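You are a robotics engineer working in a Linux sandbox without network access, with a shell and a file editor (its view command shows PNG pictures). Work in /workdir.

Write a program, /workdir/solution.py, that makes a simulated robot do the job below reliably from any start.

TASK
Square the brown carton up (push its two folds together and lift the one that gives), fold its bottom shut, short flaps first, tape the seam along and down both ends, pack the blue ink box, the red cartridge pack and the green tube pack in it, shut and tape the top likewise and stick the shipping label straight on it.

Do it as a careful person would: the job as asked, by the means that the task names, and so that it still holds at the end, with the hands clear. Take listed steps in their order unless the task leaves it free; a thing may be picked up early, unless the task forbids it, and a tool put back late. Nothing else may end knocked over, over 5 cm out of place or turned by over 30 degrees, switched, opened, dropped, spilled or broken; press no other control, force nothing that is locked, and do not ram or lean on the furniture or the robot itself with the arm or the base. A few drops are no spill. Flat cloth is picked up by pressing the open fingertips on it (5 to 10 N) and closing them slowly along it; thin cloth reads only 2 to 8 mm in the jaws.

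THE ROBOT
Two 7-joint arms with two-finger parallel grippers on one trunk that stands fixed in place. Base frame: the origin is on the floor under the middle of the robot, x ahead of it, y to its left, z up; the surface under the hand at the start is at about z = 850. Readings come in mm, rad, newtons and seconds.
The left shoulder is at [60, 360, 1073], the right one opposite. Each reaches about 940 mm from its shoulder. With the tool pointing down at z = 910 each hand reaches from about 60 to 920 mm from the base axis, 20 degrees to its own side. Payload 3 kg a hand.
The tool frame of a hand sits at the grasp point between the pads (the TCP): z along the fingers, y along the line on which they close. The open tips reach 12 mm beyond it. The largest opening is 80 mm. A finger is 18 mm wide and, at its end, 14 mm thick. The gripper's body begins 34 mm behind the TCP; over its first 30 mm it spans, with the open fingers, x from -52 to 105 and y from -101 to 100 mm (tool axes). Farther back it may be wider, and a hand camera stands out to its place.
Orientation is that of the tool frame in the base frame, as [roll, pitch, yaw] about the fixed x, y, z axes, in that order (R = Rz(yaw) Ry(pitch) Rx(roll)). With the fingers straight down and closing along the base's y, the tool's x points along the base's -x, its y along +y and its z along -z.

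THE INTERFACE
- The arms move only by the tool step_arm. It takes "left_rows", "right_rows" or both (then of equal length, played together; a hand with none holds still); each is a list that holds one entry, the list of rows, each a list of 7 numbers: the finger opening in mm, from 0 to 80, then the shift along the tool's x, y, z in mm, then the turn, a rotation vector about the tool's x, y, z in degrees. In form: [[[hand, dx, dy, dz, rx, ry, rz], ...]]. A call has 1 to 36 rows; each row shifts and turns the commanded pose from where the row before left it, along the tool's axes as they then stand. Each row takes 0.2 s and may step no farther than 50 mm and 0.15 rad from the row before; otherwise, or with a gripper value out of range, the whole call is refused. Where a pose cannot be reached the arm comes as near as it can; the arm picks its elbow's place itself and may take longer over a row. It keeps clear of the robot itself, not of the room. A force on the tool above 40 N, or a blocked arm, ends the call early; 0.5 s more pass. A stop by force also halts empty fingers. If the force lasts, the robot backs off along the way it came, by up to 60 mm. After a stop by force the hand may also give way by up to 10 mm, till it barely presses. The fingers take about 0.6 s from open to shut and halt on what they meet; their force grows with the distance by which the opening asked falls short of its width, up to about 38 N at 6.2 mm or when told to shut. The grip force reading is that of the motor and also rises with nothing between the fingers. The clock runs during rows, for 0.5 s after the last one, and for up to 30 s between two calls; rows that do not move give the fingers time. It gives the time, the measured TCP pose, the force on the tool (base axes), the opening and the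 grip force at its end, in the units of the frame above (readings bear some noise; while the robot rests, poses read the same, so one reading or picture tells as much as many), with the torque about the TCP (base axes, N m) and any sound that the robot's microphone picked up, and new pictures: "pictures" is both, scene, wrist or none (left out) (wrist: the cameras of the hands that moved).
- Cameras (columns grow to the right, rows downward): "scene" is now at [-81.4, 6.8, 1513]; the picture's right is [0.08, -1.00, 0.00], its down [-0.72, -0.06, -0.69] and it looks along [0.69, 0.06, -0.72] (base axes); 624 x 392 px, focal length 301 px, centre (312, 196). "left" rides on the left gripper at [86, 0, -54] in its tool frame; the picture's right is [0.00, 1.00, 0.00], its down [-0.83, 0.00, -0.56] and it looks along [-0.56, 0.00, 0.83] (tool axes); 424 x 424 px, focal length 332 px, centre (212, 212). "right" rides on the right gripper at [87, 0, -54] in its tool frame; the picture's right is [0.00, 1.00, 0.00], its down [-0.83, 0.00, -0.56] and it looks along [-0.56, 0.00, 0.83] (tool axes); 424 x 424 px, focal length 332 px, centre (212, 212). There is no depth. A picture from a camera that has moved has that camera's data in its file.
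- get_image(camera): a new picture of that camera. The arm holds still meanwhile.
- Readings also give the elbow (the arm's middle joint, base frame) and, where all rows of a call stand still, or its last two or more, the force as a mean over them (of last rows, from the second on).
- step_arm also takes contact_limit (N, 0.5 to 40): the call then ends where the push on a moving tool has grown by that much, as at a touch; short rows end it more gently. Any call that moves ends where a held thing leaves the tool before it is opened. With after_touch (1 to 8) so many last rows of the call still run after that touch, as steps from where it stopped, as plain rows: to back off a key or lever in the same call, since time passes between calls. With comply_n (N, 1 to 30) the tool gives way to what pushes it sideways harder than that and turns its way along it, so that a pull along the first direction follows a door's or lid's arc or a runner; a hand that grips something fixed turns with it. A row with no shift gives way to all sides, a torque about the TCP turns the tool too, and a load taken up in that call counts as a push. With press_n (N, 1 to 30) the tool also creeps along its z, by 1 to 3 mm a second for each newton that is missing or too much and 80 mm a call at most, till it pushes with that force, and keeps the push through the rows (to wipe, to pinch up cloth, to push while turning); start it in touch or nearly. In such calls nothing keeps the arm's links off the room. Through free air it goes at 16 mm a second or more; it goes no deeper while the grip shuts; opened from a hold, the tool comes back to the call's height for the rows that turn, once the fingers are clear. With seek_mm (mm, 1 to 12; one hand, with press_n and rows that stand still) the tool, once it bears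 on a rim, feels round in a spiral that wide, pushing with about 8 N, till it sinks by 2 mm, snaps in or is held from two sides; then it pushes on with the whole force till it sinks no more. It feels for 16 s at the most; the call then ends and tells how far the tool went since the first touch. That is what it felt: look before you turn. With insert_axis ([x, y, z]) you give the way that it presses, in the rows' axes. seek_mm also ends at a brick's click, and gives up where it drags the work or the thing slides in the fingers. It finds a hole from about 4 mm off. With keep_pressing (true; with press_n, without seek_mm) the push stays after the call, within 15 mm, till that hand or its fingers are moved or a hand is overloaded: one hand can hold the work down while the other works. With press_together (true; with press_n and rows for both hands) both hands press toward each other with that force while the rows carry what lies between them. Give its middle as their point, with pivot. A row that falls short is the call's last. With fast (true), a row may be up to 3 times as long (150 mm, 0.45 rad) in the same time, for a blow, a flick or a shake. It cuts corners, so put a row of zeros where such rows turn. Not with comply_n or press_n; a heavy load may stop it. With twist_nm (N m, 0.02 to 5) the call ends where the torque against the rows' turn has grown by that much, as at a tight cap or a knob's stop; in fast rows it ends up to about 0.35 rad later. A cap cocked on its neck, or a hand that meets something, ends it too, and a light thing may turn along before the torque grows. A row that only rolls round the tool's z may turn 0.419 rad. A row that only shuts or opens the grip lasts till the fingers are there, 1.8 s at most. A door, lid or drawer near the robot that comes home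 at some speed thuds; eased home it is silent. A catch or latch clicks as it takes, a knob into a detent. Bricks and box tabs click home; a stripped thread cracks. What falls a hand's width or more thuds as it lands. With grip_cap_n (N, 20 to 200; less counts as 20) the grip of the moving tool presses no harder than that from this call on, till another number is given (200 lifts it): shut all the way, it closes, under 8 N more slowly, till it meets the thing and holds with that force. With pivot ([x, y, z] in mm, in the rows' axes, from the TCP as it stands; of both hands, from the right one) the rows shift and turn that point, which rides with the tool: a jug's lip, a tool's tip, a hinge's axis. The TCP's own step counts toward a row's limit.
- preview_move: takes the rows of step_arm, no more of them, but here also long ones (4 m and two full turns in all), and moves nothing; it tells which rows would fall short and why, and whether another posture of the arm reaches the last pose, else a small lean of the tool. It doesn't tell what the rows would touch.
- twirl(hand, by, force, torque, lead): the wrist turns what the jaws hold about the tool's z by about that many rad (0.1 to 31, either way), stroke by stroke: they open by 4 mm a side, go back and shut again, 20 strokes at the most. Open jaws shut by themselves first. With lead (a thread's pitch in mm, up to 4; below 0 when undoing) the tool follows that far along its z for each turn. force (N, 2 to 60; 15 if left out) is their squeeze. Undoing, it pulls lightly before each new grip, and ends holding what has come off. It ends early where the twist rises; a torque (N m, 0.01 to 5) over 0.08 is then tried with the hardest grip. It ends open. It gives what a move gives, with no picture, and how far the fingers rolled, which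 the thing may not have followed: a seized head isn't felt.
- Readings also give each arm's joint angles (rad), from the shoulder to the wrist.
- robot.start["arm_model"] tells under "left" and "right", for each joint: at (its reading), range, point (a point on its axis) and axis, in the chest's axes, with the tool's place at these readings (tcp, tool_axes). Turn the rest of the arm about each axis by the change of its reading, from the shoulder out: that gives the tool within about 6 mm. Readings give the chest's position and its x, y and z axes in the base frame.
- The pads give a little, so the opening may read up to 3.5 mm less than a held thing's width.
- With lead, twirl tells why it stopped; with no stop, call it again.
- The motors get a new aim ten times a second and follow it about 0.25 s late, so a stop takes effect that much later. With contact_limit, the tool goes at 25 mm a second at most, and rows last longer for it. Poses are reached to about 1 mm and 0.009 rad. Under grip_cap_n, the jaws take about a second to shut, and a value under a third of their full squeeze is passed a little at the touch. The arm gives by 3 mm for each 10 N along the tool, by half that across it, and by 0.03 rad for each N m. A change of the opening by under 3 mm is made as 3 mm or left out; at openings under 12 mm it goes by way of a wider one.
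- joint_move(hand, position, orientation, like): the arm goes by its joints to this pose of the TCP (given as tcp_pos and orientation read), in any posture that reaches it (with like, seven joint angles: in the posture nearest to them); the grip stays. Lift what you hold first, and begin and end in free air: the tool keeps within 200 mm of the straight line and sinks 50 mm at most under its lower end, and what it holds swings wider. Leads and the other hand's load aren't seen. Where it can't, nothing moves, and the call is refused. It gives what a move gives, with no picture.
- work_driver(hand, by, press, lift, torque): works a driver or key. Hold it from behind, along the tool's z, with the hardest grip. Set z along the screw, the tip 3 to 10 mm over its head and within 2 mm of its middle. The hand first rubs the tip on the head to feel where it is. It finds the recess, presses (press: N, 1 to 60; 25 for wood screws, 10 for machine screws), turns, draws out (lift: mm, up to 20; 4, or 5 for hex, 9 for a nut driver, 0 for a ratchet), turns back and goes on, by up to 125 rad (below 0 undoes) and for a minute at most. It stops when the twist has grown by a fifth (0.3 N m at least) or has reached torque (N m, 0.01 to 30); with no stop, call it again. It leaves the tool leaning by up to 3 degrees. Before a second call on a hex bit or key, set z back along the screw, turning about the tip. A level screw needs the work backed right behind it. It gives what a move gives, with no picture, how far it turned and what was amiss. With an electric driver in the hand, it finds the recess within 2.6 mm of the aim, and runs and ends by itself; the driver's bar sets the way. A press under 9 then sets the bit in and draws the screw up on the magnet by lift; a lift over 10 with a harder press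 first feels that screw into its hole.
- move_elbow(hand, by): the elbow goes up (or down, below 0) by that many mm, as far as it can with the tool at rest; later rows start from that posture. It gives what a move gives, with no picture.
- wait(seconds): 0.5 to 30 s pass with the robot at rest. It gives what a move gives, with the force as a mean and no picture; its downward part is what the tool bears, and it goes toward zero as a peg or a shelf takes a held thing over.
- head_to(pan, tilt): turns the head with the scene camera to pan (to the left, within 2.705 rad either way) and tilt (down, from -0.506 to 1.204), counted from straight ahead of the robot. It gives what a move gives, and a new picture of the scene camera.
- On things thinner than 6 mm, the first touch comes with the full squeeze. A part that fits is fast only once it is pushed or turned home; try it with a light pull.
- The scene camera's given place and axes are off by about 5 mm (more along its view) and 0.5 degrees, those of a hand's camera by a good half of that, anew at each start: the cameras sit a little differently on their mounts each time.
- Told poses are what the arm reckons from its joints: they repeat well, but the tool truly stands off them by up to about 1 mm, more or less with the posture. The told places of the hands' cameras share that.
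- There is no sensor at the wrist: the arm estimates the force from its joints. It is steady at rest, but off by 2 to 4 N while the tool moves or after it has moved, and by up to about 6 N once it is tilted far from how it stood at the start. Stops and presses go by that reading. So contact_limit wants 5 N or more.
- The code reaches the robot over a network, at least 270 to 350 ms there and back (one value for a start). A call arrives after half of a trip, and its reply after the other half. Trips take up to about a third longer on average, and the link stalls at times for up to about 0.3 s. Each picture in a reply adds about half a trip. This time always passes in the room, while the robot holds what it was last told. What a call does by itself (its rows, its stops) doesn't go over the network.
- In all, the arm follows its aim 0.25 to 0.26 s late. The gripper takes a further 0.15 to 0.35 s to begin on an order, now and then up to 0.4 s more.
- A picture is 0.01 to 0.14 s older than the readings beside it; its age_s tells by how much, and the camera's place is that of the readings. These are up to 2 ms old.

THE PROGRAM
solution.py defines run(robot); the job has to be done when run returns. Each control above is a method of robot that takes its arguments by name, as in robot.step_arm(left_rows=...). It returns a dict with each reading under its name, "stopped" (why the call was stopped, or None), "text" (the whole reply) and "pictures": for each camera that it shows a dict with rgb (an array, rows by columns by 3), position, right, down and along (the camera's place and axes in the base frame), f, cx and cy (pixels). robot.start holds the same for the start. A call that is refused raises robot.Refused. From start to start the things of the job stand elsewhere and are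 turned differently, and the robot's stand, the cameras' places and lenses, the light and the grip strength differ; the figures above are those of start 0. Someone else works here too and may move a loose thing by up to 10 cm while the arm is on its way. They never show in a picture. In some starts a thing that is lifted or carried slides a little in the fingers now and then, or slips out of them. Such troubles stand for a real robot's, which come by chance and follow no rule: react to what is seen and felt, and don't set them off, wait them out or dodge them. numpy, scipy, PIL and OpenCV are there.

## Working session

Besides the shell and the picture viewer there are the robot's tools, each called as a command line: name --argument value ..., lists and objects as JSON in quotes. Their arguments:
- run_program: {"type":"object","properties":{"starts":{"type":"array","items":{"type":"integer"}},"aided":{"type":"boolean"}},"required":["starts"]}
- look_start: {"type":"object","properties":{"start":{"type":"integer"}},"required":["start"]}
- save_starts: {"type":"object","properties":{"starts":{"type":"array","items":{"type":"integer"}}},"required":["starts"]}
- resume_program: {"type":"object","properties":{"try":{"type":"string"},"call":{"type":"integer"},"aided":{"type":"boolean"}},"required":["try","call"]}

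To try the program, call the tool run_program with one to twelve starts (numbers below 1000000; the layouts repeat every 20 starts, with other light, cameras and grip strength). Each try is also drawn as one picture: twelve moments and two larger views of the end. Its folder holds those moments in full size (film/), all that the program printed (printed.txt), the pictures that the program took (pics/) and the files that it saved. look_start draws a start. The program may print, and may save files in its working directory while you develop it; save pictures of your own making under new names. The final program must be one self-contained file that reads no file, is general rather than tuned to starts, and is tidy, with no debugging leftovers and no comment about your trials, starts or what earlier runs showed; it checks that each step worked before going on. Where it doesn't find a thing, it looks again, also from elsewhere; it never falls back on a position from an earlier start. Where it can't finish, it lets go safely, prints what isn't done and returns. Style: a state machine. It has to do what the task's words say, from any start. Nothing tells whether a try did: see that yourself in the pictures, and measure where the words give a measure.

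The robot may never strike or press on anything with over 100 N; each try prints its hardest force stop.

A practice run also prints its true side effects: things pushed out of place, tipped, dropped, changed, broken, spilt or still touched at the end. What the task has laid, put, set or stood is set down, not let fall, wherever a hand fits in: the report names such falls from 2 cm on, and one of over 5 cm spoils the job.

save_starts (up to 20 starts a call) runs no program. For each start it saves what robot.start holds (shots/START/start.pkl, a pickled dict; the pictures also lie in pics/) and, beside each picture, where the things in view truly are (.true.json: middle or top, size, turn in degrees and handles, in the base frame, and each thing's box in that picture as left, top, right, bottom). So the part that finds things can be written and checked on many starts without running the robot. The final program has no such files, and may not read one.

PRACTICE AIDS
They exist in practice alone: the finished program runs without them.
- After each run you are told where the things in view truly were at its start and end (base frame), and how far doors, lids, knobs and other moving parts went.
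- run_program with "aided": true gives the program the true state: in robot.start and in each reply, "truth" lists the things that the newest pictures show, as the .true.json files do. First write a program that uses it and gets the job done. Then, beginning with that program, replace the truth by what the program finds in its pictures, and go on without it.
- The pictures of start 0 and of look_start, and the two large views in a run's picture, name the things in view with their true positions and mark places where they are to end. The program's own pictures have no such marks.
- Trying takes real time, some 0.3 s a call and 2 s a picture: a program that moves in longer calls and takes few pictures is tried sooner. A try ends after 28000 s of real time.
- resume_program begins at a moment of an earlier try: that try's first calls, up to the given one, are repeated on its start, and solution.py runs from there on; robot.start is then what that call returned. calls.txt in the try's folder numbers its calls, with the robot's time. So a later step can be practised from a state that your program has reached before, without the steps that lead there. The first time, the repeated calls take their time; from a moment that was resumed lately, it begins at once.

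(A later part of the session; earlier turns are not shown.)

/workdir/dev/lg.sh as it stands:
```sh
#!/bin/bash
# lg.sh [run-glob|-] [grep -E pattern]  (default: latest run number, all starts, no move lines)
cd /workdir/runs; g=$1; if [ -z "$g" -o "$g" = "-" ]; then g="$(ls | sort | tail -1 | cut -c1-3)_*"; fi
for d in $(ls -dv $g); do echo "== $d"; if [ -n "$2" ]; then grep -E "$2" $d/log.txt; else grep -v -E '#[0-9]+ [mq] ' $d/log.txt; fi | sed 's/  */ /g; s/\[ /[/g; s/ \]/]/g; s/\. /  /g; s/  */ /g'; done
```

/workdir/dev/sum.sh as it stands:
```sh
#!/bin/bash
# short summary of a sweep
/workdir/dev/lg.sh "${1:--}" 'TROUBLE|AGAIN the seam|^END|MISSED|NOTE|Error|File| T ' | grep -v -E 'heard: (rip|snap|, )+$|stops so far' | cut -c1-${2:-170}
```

run_program --starts '[40,41,44,56,49,50]' --aided true

```text
start 40: the program ran to its end; ended at 253 s after 92 calls; force stops 0; side effects: ord carton back bottom is still touched; ord carton front bottom is still touched; ord gun is still touched; picture: runs/055_start40/film.png
truly, at the start (base frame, mm): brown carton middle [608.0, 75.0, 852.0], turned -49.0 degrees; blue ink box middle [320.0, 234.0, 872.0], turned 150.0 degrees; brown carton inside top [573.0, 44.0, 928.0], turned -49.0 degrees; red cartridge pack middle [424.0, 131.0, 867.0], turned 59.0 degrees; green tube pack middle [477.0, 273.0, 863.0], turned -42.0 degrees; shipping label middle [925.0, -390.0, 925.0], turned -16.0 degrees; brown carton back bottom flap middle [639.0, -98.0, 861.0], turned to 0.0 degrees (shut 90.0, open 0.0); brown carton back wall middle [708.0, -37.0, 861.0], turned to 178.0 degrees (shut 90.0, open 0.0); brown carton front bottom flap middle [540.0, 15.0, 852.0], turned to 0.0 degrees (shut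 90.0, open 0.0); brown carton left bottom flap middle [520.0, 44.0, 858.0], turned to 0.0 degrees (shut 90.0, open 0.0); brown carton left top flap middle [651.0, 159.0, 858.0], turned to 0.0 degrees (shut 90.0, open 0.0); red tape gun middle [837.0, -170.0, 879.0], turned 54.0 degrees; brown carton left wall middle [585.0, 102.0, 858.0], turned to 2.0 degrees (shut 90.0, open 0.0); brown carton back top flap middle [776.0, 23.0, 861.0], turned to 0.0 degrees (shut 90.0, open 0.0); brown carton front top flap middle [677.0, 136.0, 852.0], turned to 0.0 degrees (shut 90.0, open 0.0)
truly, at the end (base frame, mm): brown carton middle [572.0, 84.0, 979.0], turned 173.0 degrees; blue ink box middle [320.0, 234.0, 872.0], turned 150.0 degrees; red cartridge pack middle [406.0, 147.0, 867.0], turned 72.0 degrees; green tube pack middle [474.0, 290.0, 863.0], turned -36.0 degrees; shipping label middle [925.0, -390.0, 925.0], turned -16.0 degrees; brown carton right bottom flap middle [486.0, 16.0, 1028.0], turned to 89.7 degrees (shut 90.0, open 0.0); red tape gun middle [782.0, -166.0, 1035.0], turned 36.0 degrees; brown carton right wall middle [449.0, 22.0, 979.0], turned to 87.8 degrees (shut 90.0, open 0.0); brown carton back bottom flap middle [552.0, -30.0, 1032.0], turned to 90.0 degrees (shut 90.0, open 0.0); brown carton front bottom flap middle [567.0, 46.0, 1032.0], turned to 90.0 degrees (shut 90.0, open 0.0); brown carton back wall middle [547.0, -68.0, 979.0], turned to 92.2 degrees (shut 90.0, open 0.0); brown carton left bottom flap middle [633.0, 0.0, 1028.0], turned to 89.7 degrees (shut 90.0, open 0.0); brown carton right top flap middle [449.0, 22.0, 891.0], turned to -0.0 degrees (shut 90.0, open 0.0); brown carton back top flap middle [547.0, -67.0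, 888.0], turned to 1.2 degrees (shut 90.0, open 0.0); brown carton front top flap middle [572.0, 84.0, 888.0], turned to -0.1 degrees (shut 90.0, open 0.0); brown carton left wall middle [671.0, -6.0, 979.0], turned to 87.8 degrees (shut 90.0, open 0.0)
truly, parts that move: brown carton back bottom flap turns from 90 (shut) to 0 (open) degrees: 0 at the start, 0 to 90 on the way, 90 at the end; brown carton back wall turns from 90 (shut) to 0 (open) degrees: 178 at the start, 53.7 to 178 on the way, 92.2 at the end; brown carton front bottom flap turns from 90 (shut) to 0 (open) degrees: 0 at the start, 0 to 90 on the way, 90 at the end; brown carton left bottom flap turns from 90 (shut) to 0 (open) degrees: 0 at the start, 0 to 89.7 on the way, 89.7 at the end; brown carton left top flap turns from 90 (shut) to 0 (open) degrees: 0 at the start, 0 to 0 on the way, -0 at the end; brown carton left wall turns from 90 (shut) to 0 (open) degrees: 2 at the start, 2 to 126.3 on the way, 87.8 at the end; brown carton back top flap turns from 90 (shut) to 0 (open) degrees: 0 at the start, 0 to 1.2 on the way, 1.2 at the end; brown carton front top flap turns from 90 (shut) to 0 (open) degrees: 0 at the start, -0.4 to 0.6 on the way, -0.1 at the end
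Could not yet shut and tape its bottom: a pose is out of reach.
Could not yet shut and tape its bottom: a pose is out of reach.
Could not take the hands clear: a pose is out of reach.
Not done: shut and tape its bottom, pack the blue ink box, pack the red cartridge pack, pack the green tube pack, shut and tape its top, stick the label on.

start 41: the program ran to its end; ended at 892 s after 373 calls; force stops 0; side effects: none; picture: runs/055_start41/film.png
truly, at the start (base frame, mm): brown carton middle [550.0, 25.0, 852.0], turned -90.0 degrees; blue ink box middle [444.0, 206.0, 872.0], turned -87.0 degrees; brown carton inside top [503.0, 25.0, 928.0], turned -90.0 degrees; red cartridge pack middle [683.0, 176.0, 867.0], turned 10.0 degrees; green tube pack middle [662.0, 341.0, 863.0], turned 179.0 degrees; shipping label middle [575.0, -490.0, 925.0], turned -90.0 degrees; brown carton back top flap middle [641.0, -125.0, 861.0], turned to 0.0 degrees (shut 90.0, open 0.0); brown carton back wall middle [550.0, -125.0, 861.0], turned to 178.0 degrees (shut 90.0, open 0.0); brown carton left top flap middle [637.0, 60.0, 858.0], turned to 0.0 degrees (shut 90.0, open 0.0); brown carton left wall middle [550.0, 60.0, 858.0], turned to 2.0 degrees (shut 90.0, open 0.0); brown carton left bottom flap middle [463.0, 60.0, 858.0], turned to 0.0 degrees (shut 90.0, open 0.0); brown carton back bottom flap middle [459.0, -125.0, 861.0], turned to 0.0 degrees (shut 90.0, open 0.0); brown carton front top flap middle [641.0, 25.0, 852.0], turned to 0.0 degrees (shut 90.0, open 0.0); red tape gun middle [569.0, -351.0, 879.0], turned 10.0 degrees; brown carton front bottom flap middle [459.0, 25.0, 852.0], turned to 0.0 degrees (shut 90.0, open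 0.0); carton leaflet middle [919.0, -20.0, 983.0], turned -90.0 degrees
truly, at the end (base frame, mm): shipping label middle [561.0, -13.0, 960.0], turned -98.0 degrees; label feeder middle [601.0, -490.0, 887.0], turned -90.0 degrees; red tape gun middle [570.0, -348.0, 879.0], turned 12.0 degrees
truly, parts that move: brown carton back top flap turns from 90 (shut) to 0 (open) degrees: 0 at the start, -71.5 to 90.3 on the way, 89.8 at the end; brown carton back wall turns from 90 (shut) to 0 (open) degrees: 178 at the start, 53 to 178 on the way, 90.5 at the end; brown carton left top flap turns from 90 (shut) to 0 (open) degrees: 0 at the start, -3.1 to 102 on the way, 89.8 at the end; brown carton left wall turns from 90 (shut) to 0 (open) degrees: 2 at the start, 2 to 127 on the way, 89.5 at the end; brown carton left bottom flap turns from 90 (shut) to 0 (open) degrees: 0 at the start, 0 to 90 on the way, 89.7 at the end; brown carton back bottom flap turns from 90 (shut) to 0 (open) degrees: 0 at the start, 0 to 90.3 on the way, 90 at the end; brown carton front top flap turns from 90 (shut) to 0 (open) degrees: 0 at the start, -71.3 to 90.3 on the way, 90.1 at the end; brown carton front bottom flap turns from 90 (shut) to 0 (open) degrees: 0 at the start, 0 to 90.3 on the way, 90 at the end
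Could not yet pack the green tube pack: stopped in row 5 (left hand): the held thing left the tool; the commanded pose is now the measured one.
The job is done.

start 44: the program ran to its end; ended at 263 s after 109 calls; force stops 0; side effects: none; picture: runs/055_start44/film.png
truly, at the start (base frame, mm): brown carton middle [562.0, 28.0, 852.0], turned -38.0 degrees; blue ink box middle [341.0, 117.0, 872.0], turned -22.0 degrees; brown carton inside top [533.0, -9.0, 928.0], turned -38.0 degrees; red cartridge pack middle [451.0, 256.0, 867.0], turned -59.0 degrees; green tube pack middle [631.0, 236.0, 863.0], turned 105.0 degrees; shipping label middle [956.0, -352.0, 925.0], turned -58.0 degrees; brown carton back bottom flap middle [623.0, -137.0, 861.0], turned to 0.0 degrees (shut 90.0, open 0.0); brown carton front bottom flap middle [505.0, -44.0, 852.0], turned to 0.0 degrees (shut 90.0, open 0.0); brown carton left bottom flap middle [480.0, -19.0, 858.0], turned to 0.0 degrees (shut 90.0, open 0.0); brown carton back wall middle [680.0, -65.0, 861.0], turned to 178.0 degrees (shut 90.0, open 0.0); brown carton left top flap middle [589.0, 118.0, 858.0], turned to 0.0 degrees (shut 90.0, open 0.0); brown carton left wall middle [534.0, 50.0, 858.0], turned to 2.0 degrees (shut 90.0, open 0.0); brown carton front top flap middle [619.0, 100.0, 852.0], turned to 0.0 degrees (shut 90.0, open 0.0); brown carton back top flap middle [736.0, 7.0, 861.0], turned to 0.0 degrees (shut 90.0, open 0.0); carton leaflet middle [940.0, 198.0, 983.0], turned -45.0 degrees
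truly, at the end (base frame, mm): brown carton middle [563.0, 88.0, 979.0], turned 173.0 degrees; blue ink box middle [341.0, 117.0, 872.0], turned -22.0 degrees; brown carton inside top [554.0, 12.0, 1026.0], turned 173.0 degrees; red cartridge pack middle [451.0, 256.0, 867.0], turned -59.0 degrees; green tube pack middle [631.0, 236.0, 863.0], turned 105.0 degrees; shipping label middle [956.0, -352.0, 925.0], turned -58.0 degrees; brown carton front bottom flap middle [560.0, 59.0, 1056.0], turned to 51.3 degrees (shut 90.0, open 0.0); brown carton back bottom flap middle [547.0, -35.0, 1056.0], turned to 51.7 degrees (shut 90.0, open 0.0); brown carton back wall middle [543.0, -64.0, 979.0], turned to 90.4 degrees (shut 90.0, open 0.0); brown carton right bottom flap middle [480.0, 21.0, 1030.0], turned to 87.3 degrees (shut 90.0, open 0.0)
truly, parts that move: brown carton back bottom flap turns from 90 (shut) to 0 (open) degrees: 0 at the start, 0 to 90.2 on the way, 51.7 at the end; brown carton front bottom flap turns from 90 (shut) to 0 (open) degrees: 0 at the start, 0 to 89.9 on the way, 51.3 at the end; brown carton left bottom flap turns from 90 (shut) to 0 (open) degrees: 0 at the start, 0 to 89.9 on the way, 87.3 at the end; brown carton back wall turns from 90 (shut) to 0 (open) degrees: 178 at the start, 53.4 to 178 on the way, 90.4 at the end; brown carton left top flap turns from 90 (shut) to 0 (open) degrees: 0 at the start, 0 to 0 on the way, 0 at the end; brown carton left wall turns from 90 (shut) to 0 (open) degrees: 2 at the start, 2 to 126.6 on the way, 89.6 at the end; brown carton front top flap turns from 90 (shut) to 0 (open) degrees: 0 at the start, -0.2 to 1.3 on the way, 1.3 at the end; brown carton back top flap turns from 90 (shut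) to 0 (open) degrees: 0 at the start, 0 to 1.8 on the way, 0.7 at the end
Could not yet shut and tape its bottom: the tape gun does not show clearly.
Could not yet shut and tape its bottom: the seam is not taped.
Not done: shut and tape its bottom, pack the blue ink box, pack the red cartridge pack, pack the green tube pack, shut and tape its top, stick the label on.

start 56: the program ran to its end; ended at 759 s after 323 calls; force stops 0; side effects: none; picture: runs/055_start56/film.png
truly, at the start (base frame, mm): blue ink box middle [495.0, 309.0, 872.0], turned -2.0 degrees; brown carton inside top [306.0, 47.0, 928.0], turned -75.0 degrees; red cartridge pack middle [590.0, 172.0, 867.0], turned 165.0 degrees; green tube pack middle [642.0, 327.0, 863.0], turned 53.0 degrees; shipping label middle [420.0, -525.0, 925.0], turned -112.0 degrees; carton leaflet middle [779.0, -44.0, 983.0], turned -95.0 degrees; red tape gun middle [465.0, -322.0, 879.0], turned 4.0 degrees; brown carton back top flap middle [479.0, -60.0, 861.0], turned to 0.0 degrees (shut 90.0, open 0.0); brown carton left top flap middle [426.0, 117.0, 858.0], turned to 0.0 degrees (shut 90.0, open 0.0); brown carton front top flap middle [440.0, 84.0, 852.0], turned to 0.0 degrees (shut 90.0, open 0.0); brown carton back wall middle [391.0, -84.0, 861.0], turned to 178.0 degrees (shut 90.0, open 0.0); brown carton left wall middle [342.0, 94.0, 858.0], turned to 2.0 degrees (shut 90.0, open 0.0)
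truly, at the end (base frame, mm): brown carton middle [491.0, 155.0, 905.0], turned -3.0 degrees; shipping label middle [481.0, 55.0, 960.0], turned -92.0 degrees; brown carton left top flap middle [416.0, 84.0, 954.0], turned to 89.9 degrees (shut 90.0, open 0.0); brown carton back top flap middle [490.0, 40.0, 958.0], turned to 90.0 degrees (shut 90.0, open 0.0); brown carton front top flap middle [489.0, 117.0, 958.0], turned to 90.2 degrees (shut 90.0, open 0.0); brown carton left wall middle [378.0, 85.0, 905.0], turned to 87.8 degrees (shut 90.0, open 0.0); brown carton right top flap middle [563.0, 73.0, 954.0], turned to 89.9 degrees (shut 90.0, open 0.0); brown carton back wall middle [488.0, 2.0, 905.0], turned to 92.2 degrees (shut 90.0, open 0.0); brown carton right wall middle [601.0, 72.0, 905.0], turned to 87.8 degrees (shut 90.0, open 0.0); brown carton front bottom flap middle [489.0, 117.0, 852.0], turned to 90.0 degrees (shut 90.0, open 0.0)
truly, parts that move: brown carton back top flap turns from 90 (shut) to 0 (open) degrees: 0 at the start, -69.9 to 90.3 on the way, 90 at the end; brown carton left top flap turns from 90 (shut) to 0 (open) degrees: 0 at the start, -3.9 to 105 on the way, 89.9 at the end; brown carton front top flap turns from 90 (shut) to 0 (open) degrees: 0 at the start, -71.1 to 90.3 on the way, 90.2 at the end; brown carton back wall turns from 90 (shut) to 0 (open) degrees: 178 at the start, 52.9 to 178 on the way, 92.2 at the end; brown carton left wall turns from 90 (shut) to 0 (open) degrees: 2 at the start, 2 to 127.1 on the way, 87.8 at the end; brown carton left bottom flap turns from 90 (shut) to 0 (open) degrees: 0 at the start, 0 to 90 on the way, 89.7 at the end; brown carton front bottom flap turns from 90 (shut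) to 0 (open) degrees: 0 at the start, 0 to 90.3 on the way, 90 at the end; brown carton back bottom flap turns from 90 (shut) to 0 (open) degrees: 0 at the start, 0 to 90.3 on the way, 90 at the end
Could not yet pack the blue ink box: stopped in row 7 (left hand): the held thing left the tool; the commanded pose is now the measured one.
Could not yet stick the label on: a pose is out of reach.
Could not yet stick the label on: a pose is out of reach.
Could not take the hands clear: a pose is out of reach.
Not done: stick the label on.

start 49: the program ran to its end; ended at 407 s after 175 calls; force stops 0; side effects: none; picture: runs/055_start49/film.png
truly, at the start (base frame, mm): brown carton middle [603.0, -34.0, 852.0], turned -54.0 degrees; blue ink box middle [534.0, 181.0, 872.0], turned -8.0 degrees; brown carton inside top [565.0, -61.0, 928.0], turned -54.0 degrees; red cartridge pack middle [793.0, 169.0, 867.0], turned 159.0 degrees; green tube pack middle [787.0, 294.0, 863.0], turned -2.0 degrees; shipping label middle [693.0, -569.0, 925.0], turned -98.0 degrees; brown carton back bottom flap middle [616.0, -209.0, 861.0], turned to 0.0 degrees (shut 90.0, open 0.0); red tape gun middle [667.0, -398.0, 879.0], turned -10.0 degrees; brown carton back wall middle [690.0, -156.0, 861.0], turned to 178.0 degrees (shut 90.0, open 0.0); brown carton front bottom flap middle [529.0, -87.0, 852.0], turned to 0.0 degrees (shut 90.0, open 0.0); brown carton left wall middle [582.0, -5.0, 858.0], turned to 2.0 degrees (shut 90.0, open 0.0); brown carton left top flap middle [654.0, 46.0, 858.0], turned to 0.0 degrees (shut 90.0, open 0.0); brown carton left bottom flap middle [511.0, -56.0, 858.0], turned to 0.0 degrees (shut 90.0, open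 0.0); brown carton front top flap middle [677.0, 19.0, 852.0], turned to 0.0 degrees (shut 90.0, open 0.0); brown carton back top flap middle [764.0, -103.0, 861.0], turned to 0.0 degrees (shut 90.0, open 0.0); label feeder middle [719.0, -573.0, 887.0], turned -98.0 degrees
truly, at the end (base frame, mm): brown carton middle [560.0, 8.0, 905.0], turned -6.0 degrees; blue ink box middle [622.0, -73.0, 879.0], turned -96.0 degrees; red cartridge pack middle [793.0, 169.0, 867.0], turned 159.0 degrees; green tube pack middle [787.0, 294.0, 863.0], turned -2.0 degrees; shipping label middle [693.0, -569.0, 925.0], turned -98.0 degrees; brown carton back top flap middle [543.0, -166.0, 990.0], turned to -34.6 degrees (shut 90.0, open 0.0); red tape gun middle [669.0, -395.0, 879.0], turned -9.0 degrees; brown carton left top flap middle [441.0, -57.0, 993.0], turned to -1.5 degrees (shut 90.0, open 0.0); brown carton back wall middle [545.0, -145.0, 905.0], turned to 90.3 degrees (shut 90.0, open 0.0)
truly, parts that move: brown carton back bottom flap turns from 90 (shut) to 0 (open) degrees: 0 at the start, 0 to 90.3 on the way, 89.8 at the end; brown carton back wall turns from 90 (shut) to 0 (open) degrees: 178 at the start, 53.9 to 178 on the way, 90.3 at the end; brown carton front bottom flap turns from 90 (shut) to 0 (open) degrees: 0 at the start, 0 to 90.1 on the way, 89.9 at the end; brown carton left wall turns from 90 (shut) to 0 (open) degrees: 2 at the start, 2 to 126.1 on the way, 89.7 at the end; brown carton left top flap turns from 90 (shut) to 0 (open) degrees: 0 at the start, -3.7 to 0 on the way, -1.5 at the end; brown carton left bottom flap turns from 90 (shut) to 0 (open) degrees: 0 at the start, 0 to 90 on the way, 89.7 at the end; brown carton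 front top flap turns from 90 (shut) to 0 (open) degrees: 0 at the start, -71.5 to 1.1 on the way, -34.1 at the end; brown carton back top flap turns from 90 (shut) to 0 (open) degrees: 0 at the start, -72.3 to 1.3 on the way, -34.6 at the end
Could not yet pack the red cartridge pack: a pose is out of reach.
Could not yet pack the red cartridge pack: a pose is out of reach.
Not done: pack the red cartridge pack, pack the green tube pack, shut and tape its top, stick the label on.

start 50: the program ran to its end; ended at 223 s after 96 calls; force stops 0; side effects: none; picture: runs/055_start50/film.png
truly, at the start (base frame, mm): brown carton middle [468.0, 0.0, 852.0], turned -80.0 degrees; blue ink box middle [298.0, 229.0, 872.0], turned 102.0 degrees; brown carton inside top [421.0, -7.0, 928.0], turned -80.0 degrees; red cartridge pack middle [496.0, 329.0, 867.0], turned 7.0 degrees; green tube pack middle [588.0, 198.0, 863.0], turned 129.0 degrees; shipping label middle [568.0, -522.0, 925.0], turned -115.0 degrees; brown carton back top flap middle [583.0, -132.0, 861.0], turned to 0.0 degrees (shut 90.0, open 0.0); carton leaflet middle [781.0, -20.0, 983.0], turned -91.0 degrees; brown carton back wall middle [492.0, -147.0, 861.0], turned to 178.0 degrees (shut 90.0, open 0.0); red tape gun middle [456.0, -350.0, 879.0], turned 5.0 degrees; brown carton front top flap middle [558.0, 16.0, 852.0], turned to 0.0 degrees (shut 90.0, open 0.0); brown carton left top flap middle [548.0, 50.0, 858.0], turned to 0.0 degrees (shut 90.0, open 0.0); brown carton back bottom flap middle [402.0, -163.0, 861.0], turned to 0.0 degrees (shut 90.0, open 0.0); brown carton left wall middle [462.0, 35.0, 858.0], turned to 2.0 degrees (shut 90.0, open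 0.0); brown carton left bottom flap middle [376.0, 21.0, 858.0], turned to 0.0 degrees (shut 90.0, open 0.0); brown carton front bottom flap middle [378.0, -15.0, 852.0], turned to 0.0 degrees (shut 90.0, open 0.0)
truly, at the end (base frame, mm): brown carton middle [506.0, 126.0, 979.0], turned 173.0 degrees; blue ink box middle [298.0, 229.0, 872.0], turned 102.0 degrees; brown carton inside top [496.0, 50.0, 1026.0], turned 173.0 degrees; red cartridge pack middle [496.0, 329.0, 867.0], turned 7.0 degrees; green tube pack middle [588.0, 198.0, 863.0], turned 129.0 degrees; shipping label middle [568.0, -522.0, 925.0], turned -115.0 degrees; red tape gun middle [456.0, -351.0, 879.0], turned 5.0 degrees; brown carton front bottom flap middle [502.0, 96.0, 1056.0], turned to 51.5 degrees (shut 90.0, open 0.0); label feeder middle [592.0, -533.0, 887.0], turned -115.0 degrees; brown carton right bottom flap middle [422.0, 59.0, 1030.0], turned to 87.5 degrees (shut 90.0, open 0.0); brown carton right wall middle [384.0, 64.0, 979.0], turned to 89.3 degrees (shut 90.0, open 0.0); brown carton front top flap middle [506.0, 126.0, 888.0], turned to 0.0 degrees (shut 90.0, open 0.0)
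truly, parts that move: brown carton back top flap turns from 90 (shut) to 0 (open) degrees: 0 at the start, -0.1 to 1.1 on the way, 1.1 at the end; brown carton back wall turns from 90 (shut) to 0 (open) degrees: 178 at the start, 53.1 to 178 on the way, 90.7 at the end; brown carton front top flap turns from 90 (shut) to 0 (open) degrees: 0 at the start, -0.5 to 0.1 on the way, 0 at the end; brown carton left top flap turns from 90 (shut) to 0 (open) degrees: 0 at the start, 0 to 0 on the way, 0 at the end; brown carton back bottom flap turns from 90 (shut) to 0 (open) degrees: 0 at the start, 0 to 90.3 on the way, 52 at the end; brown carton left wall turns from 90 (shut) to 0 (open) degrees: 2 at the start, 2 to 126.9 on the way, 89.3 at the end; brown carton left bottom flap turns from 90 (shut) to 0 (open) degrees: 0 at the start, 0 to 90 on the way, 87.5 at the end; brown carton front bottom flap turns from 90 (shut) to 0 (open) degrees: 0 at the start, 0 to 90.3 on the way, 51.5 at the end
Could not yet shut and tape its bottom: stopped in row 6 (right hand): the held thing left the tool; the commanded pose is now the measured one.
Could not yet shut and tape its bottom: the seam is not taped.
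Not done: shut and tape its bottom, pack the blue ink box, pack the red cartridge pack, pack the green tube pack, shut and tape its top, stick the label on.
```

```bash
cd /workdir && dev/sum.sh - 200 | grep -v -E 'NOTE (gun|opened)'
```

```text
== 055_start40
 #88 T right hand out of reach, approached as far as the arm can: row 5 (row 5: the arm is stretched; short by 14.0 mm and 0.14 rad)
TROUBLE take_gun a pose is out of reach
 #90 T right hand out of reach, approached as far as the arm can: row 1 (row 1: the arm is stretched; short by 12.0 mm and 0.0 rad)
TROUBLE recover a pose is out of reach
 #92 T right hand out of reach, approached as far as the arm can: row 1 (row 1: the arm is stretched; short by 11.0 mm and 0.0 rad)
END #92 t253
== 055_start41
 NOTE heard [118 -44][118 -14][98 9.][-114 -17][-114 -44] 13 0
 #202 T stopped in row 5 (left hand): the held thing left the tool; the commanded pose is now the measured one
TROUBLE take_pack stopped in row 5 (left hand): the held thing left the tool; the commanded pose is now the measured one
 NOTE heard [118 -44][118 -14][98 7.5][-114 -17][-114 -44] 13 0
END #373 t892
== 055_start44
TROUBLE take_gun the tape gun does not show clearly
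AGAIN the seam is not taped
END #109 t263
== 055_start49
 NOTE heard [118 -44][118 -14][98 12.][-120 -17][-120 -44] 13 0
 #164 T left hand out of reach, approached as far as the arm can: row 2 (row 2: the arm is stretched; short by 35.0 mm and 0.07 rad)
TROUBLE take_pack a pose is out of reach
 #172 T left hand out of reach, approached as far as the arm can: row 1 (row 1: the arm is stretched; short by 5.0 mm and 0.017 rad)
TROUBLE take_pack a pose is out of reach
END #175 t407
== 055_start50
 #66 T stopped in row 6 (right hand): the held thing left the tool; the commanded pose is now the measured one
TROUBLE take_gun stopped in row 6 (right hand): the held thing left the tool; the commanded pose is now the measured one
AGAIN the seam is not taped
END #96 t223
== 055_start56
 NOTE heard [118 -44][118 -14][98 9.][-120 -17][-120 -44] 13 0
 #148 T stopped in row 7 (left hand): the held thing left the tool; the commanded pose is now the measured one
TROUBLE take_pack stopped in row 7 (left hand): the held thing left the tool; the commanded pose is now the measured one
 NOTE heard [118 -44][118 -14][98 9.][-120 -17][-120 -44] 13 0
 #319 T right hand out of reach, approached as far as the arm can: row 4 (row 4: joint 5, 6 at its end (1 is at the shoulder); short by 21.0 mm and 0.0 rad)
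TROUBLE stick_label a pose is out of reach
 #321 T right hand out of reach, approached as far as the arm can: row 1 (row 1: joint 5, 6 at its end (1 is at the shoulder); short by 18.0 mm and 0.0 rad)
TROUBLE recover a pose is out of reach
 #323 T right hand out of reach, approached as far as the arm can: row 1 (row 1: joint 5, 6 at its end (1 is at the shoulder); short by 10.0 mm and 0.017 rad)
END #323 t759
```

```bash
cd /workdir && wc -l dev/p_*.py
```

```text
  168 dev/p_arm.py
  134 dev/p_geo.py
  513 dev/p_job.py
  106 dev/p_moves.py
  150 dev/p_plan.py
   63 dev/p_things.py
  172 dev/p_vis.py
 1306 total
```

```bash
cd /workdir && cat dev/p_arm.py
```

```text
# --------------------------------------------------------------------------- arms

DOWN = lean(0, 0)
FRONT_EDGE, BACK_EDGE = at(-9, 0, -12), at(9, 0, -12)    # from an edge of the fingertips to the TCP
PARKED = {hand: at(420, 430 * SIDE[hand], 1200) @ DOWN for hand in HANDS}
REST_JOINTS = [0.0, 0.0, 0.0, 2.0, 0.0, 1.3, 0.0]
HAND_BODY = np.vstack([cloud((-20, 20), (-102, 102), (-110, -34)), cloud((-52, -28), (-17, 17), (-80, -45)),
                       cloud((72, 105), (-15, 15), (-82, -50)), cloud((-44, 44), (-44, 44), (-250, -110))])


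def hand_points(pose, opening=80.0):
    """Points all over a hand, for judging the room it needs."""
    fingers = [cloud((-9, 9), (side * opening / 2, side * (opening / 2 + thickness)), depth)
               for side in (1, -1) for thickness, depth in ((14, (-8, 12)), (24, (-34, -24)))]
    return placed(pose, np.vstack([HAND_BODY] + fingers))


def to_wrist(hand, pose):
    """From the shoulder to the wrist."""
    return placed(pose, (0, 0, -207)) - (60, 360 * SIDE[hand], 1073)


def strain(hand, pose):
    """By how much a pose puts the wrist uncomfortably near to or far from the shoulder."""
    reach = np.linalg.norm(to_wrist(hand, pose))
    return max(0.0, 305 - reach, reach - 740)


def in_reach(hand, pose):
    """A pose in free air, drawn level toward the shoulder if the arm would have to stretch for it."""
    x, y, z = to_wrist(hand, pose)
    excess = max(0.0, 1 - np.sqrt(780 ** 2 - z ** 2) / np.hypot(x, y))
    return at(-excess * x, -excess * y) @ pose


def cramp(hand, pose):
    """A folded arm cannot point its hand straight away from the shoulder: by how much it comes too near to that."""
    arm = to_wrist(hand, pose)
    return max(0.0, 30 - np.degrees(np.arccos(arm @ pose[:3, 2] / np.linalg.norm(arm))))


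class Arms:
    """Moves the hands through lists of poses, and keeps the latest readings."""

    def __init__(self, robot):
        self.robot = robot
        self.reading = robot.start
        self.aim = {hand: self.pose(hand) for hand in HANDS}
        self.opening = {hand: 80.0 for hand in HANDS}
        self.heard = ""

    def pose(self, hand):
        pose = at(*self.reading[hand + "_tcp_pos"])
        pose[:3, :3] = Rotation.from_euler("xyz", self.reading[hand + "_orientation"]).as_matrix()
        return pose

    def gap(self, hand):
        return self.reading[hand + "_finger_gap"]

    def force(self, hand):
        return np.array(self.reading[hand + "_force"])

    def give(self, hand):
        """How far the hand is pushed off its aim."""
        return self.pose(hand)[:3, 3] - self.aim[hand][:3, 3]

    def call(self, control, **arguments):
        try:
            reply = getattr(self.robot, control)(**arguments)
        except self.robot.Refused as refusal:
            raise Trouble(f"{control} was refused: {refusal}") from refusal
        if "left_tcp_pos" in reply:
            self.reading = reply
        self.heard += " ".join(line for line in reply["text"].splitlines() if line.startswith("heard"))
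        return reply

    def rows(self, paths, step, turn):
        poses = {hand: [self.aim[hand]] for hand in paths}
        for index in range(max(map(len, paths.values()))):
            legs = {hand: (poses[hand][-1], path[min(index, len(path) - 1)]) for hand, path in paths.items()}
            count = max(1, int(np.ceil(np.max([np.divide(apart(*leg), (step, turn)) for leg in legs.values()]))))
            for hand, leg in legs.items():
                poses[hand] += [blend(*leg, share) for share in steps(0, 1, count)]
        return {hand: [[self.opening[hand], *map(float, (inv(a) @ b)[:3, 3]), *map(float, turn_between(a, b))]
                       for a, b in zip(way, way[1:])] for hand, way in poses.items()}

    def move(self, paths, step=40.0, opening=None, settle=0, **options):
        """Play a path for each given hand, in step with one another, at so many mm a row."""
        if opening is not None:
            self.opening.update({hand: float(np.clip(opening, 0, 80)) for hand in paths})
        rows = self.rows({hand: path + path[-1:] * settle for hand, path in paths.items()}, step, 8.0)
        for first in range(0, max(map(len, rows.values())), 36):
            reply = self.call("step_arm", **{hand + "_rows": [rows[hand][first:first + 36]] for hand in rows}, **options)
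            if reply["stopped"] or "short by" in reply["text"]:
                self.aim.update({hand: self.pose(hand) for hand in paths})
                raise Trouble(reply["stopped"] or "a pose is out of reach")
        self.aim.update({hand: path[-1] for hand, path in paths.items()})

    def grip(self, hand, opening):
        self.move({hand: [self.aim[hand]]}, opening=opening, settle=1)

    def rise(self, hands, height, step=40.0):
        """Go straight up to at least that height."""
        paths = {hand: [in_reach(hand, raised(self.aim[hand], height))]
                 for hand in hands if self.aim[hand][2, 3] < height - 1}
        if paths:
            self.move(paths, step)

    def swing(self, hand, pose, joints=REST_JOINTS):
        """Go by the joints to a pose in free air, in the posture nearest to the given one."""
        reply = self.call("joint_move", hand=hand, position=pose[:3, 3].tolist(), like=list(map(float, joints)),
                          orientation=Rotation.from_matrix(pose[:3, :3]).as_euler("xyz").tolist())
        self.aim[hand] = self.pose(hand)
        if reply["stopped"]:
            raise Trouble(reply["stopped"])

    def posture(self, hand, pose, joints):
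        """Joint angles near the given ones that reach the pose, and their least distance from a stop."""
        model = self.robot.start["arm_model"][hand]
        low, high = np.transpose(model["range"])
        chest = at(*self.reading["chest position"])
        tool = at(*model["tcp"])
        tool[:3, :3] = np.transpose(model["tool_axes"])
        for _ in range(40):
            link, points, axes = chest, [], []
            for point, axis, angle in zip(model["point"], model["axis"], np.subtract(joints, model["at"])):
                points.append(placed(link, point))
                axes.append(link[:3, :3] @ axis)
                hinge = at(*point)
                hinge[:3, :3] = cv2.Rodrigues(np.multiply(axis, angle))[0]
                link = link @ hinge @ at(*np.negative(point))
            now = link @ tool
            miss = np.append((pose - now)[:3, 3] / 300, now[:3, :3] @ np.radians(turn_between(now, pose)))
            room = np.minimum(joints - low, high - joints)
            if np.linalg.norm(miss) < 0.003:
                return joints, room.min()
            jacobian = np.vstack([np.cross(axes, now[:3, 3] - points).T / 300, np.transpose(axes)])
            ease = np.clip(room / 0.4, 0.05, 1.0)
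            change = ease * (jacobian.T @ np.linalg.solve((jacobian * ease) @ jacobian.T + 0.001 * np.eye(6), miss))
            joints = np.clip(joints + change * min(1.0, 0.3 / np.abs(change).max()), low, high)
        return joints, -1.0

    def park(self, hands=HANDS):
        self.rise(hands, 1150)
        for hand in hands:
            if not close(self.aim[hand], PARKED[hand], 5, 2):
                self.swing(hand, PARKED[hand])


class Cameras:
    """Takes pictures, and learns each camera's colour cast and offset from them."""

    def __init__(self, arms):
        self.arms = arms
        self.casts = {camera: [] for camera in (*HANDS, "scene")}
        self.offsets = {camera: [] for camera in self.casts}

    def look(self, camera):
        picture = self.arms.call("get_image", camera=camera)["pictures"][camera]
        casts, offsets = self.casts[camera], self.offsets[camera]
        plain = View(picture)
        cast = plain.cast()
        offset = plain.offset() if camera in HANDS and self.arms.gap(camera) > 79.5 else None
        casts += [] if cast is None else [cast]
        offsets += [] if offset is None else [offset]
        return View(picture, np.median(casts or [(0, 0)], axis=0), np.median(offsets or [(0, 0, 0)], axis=0))
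```

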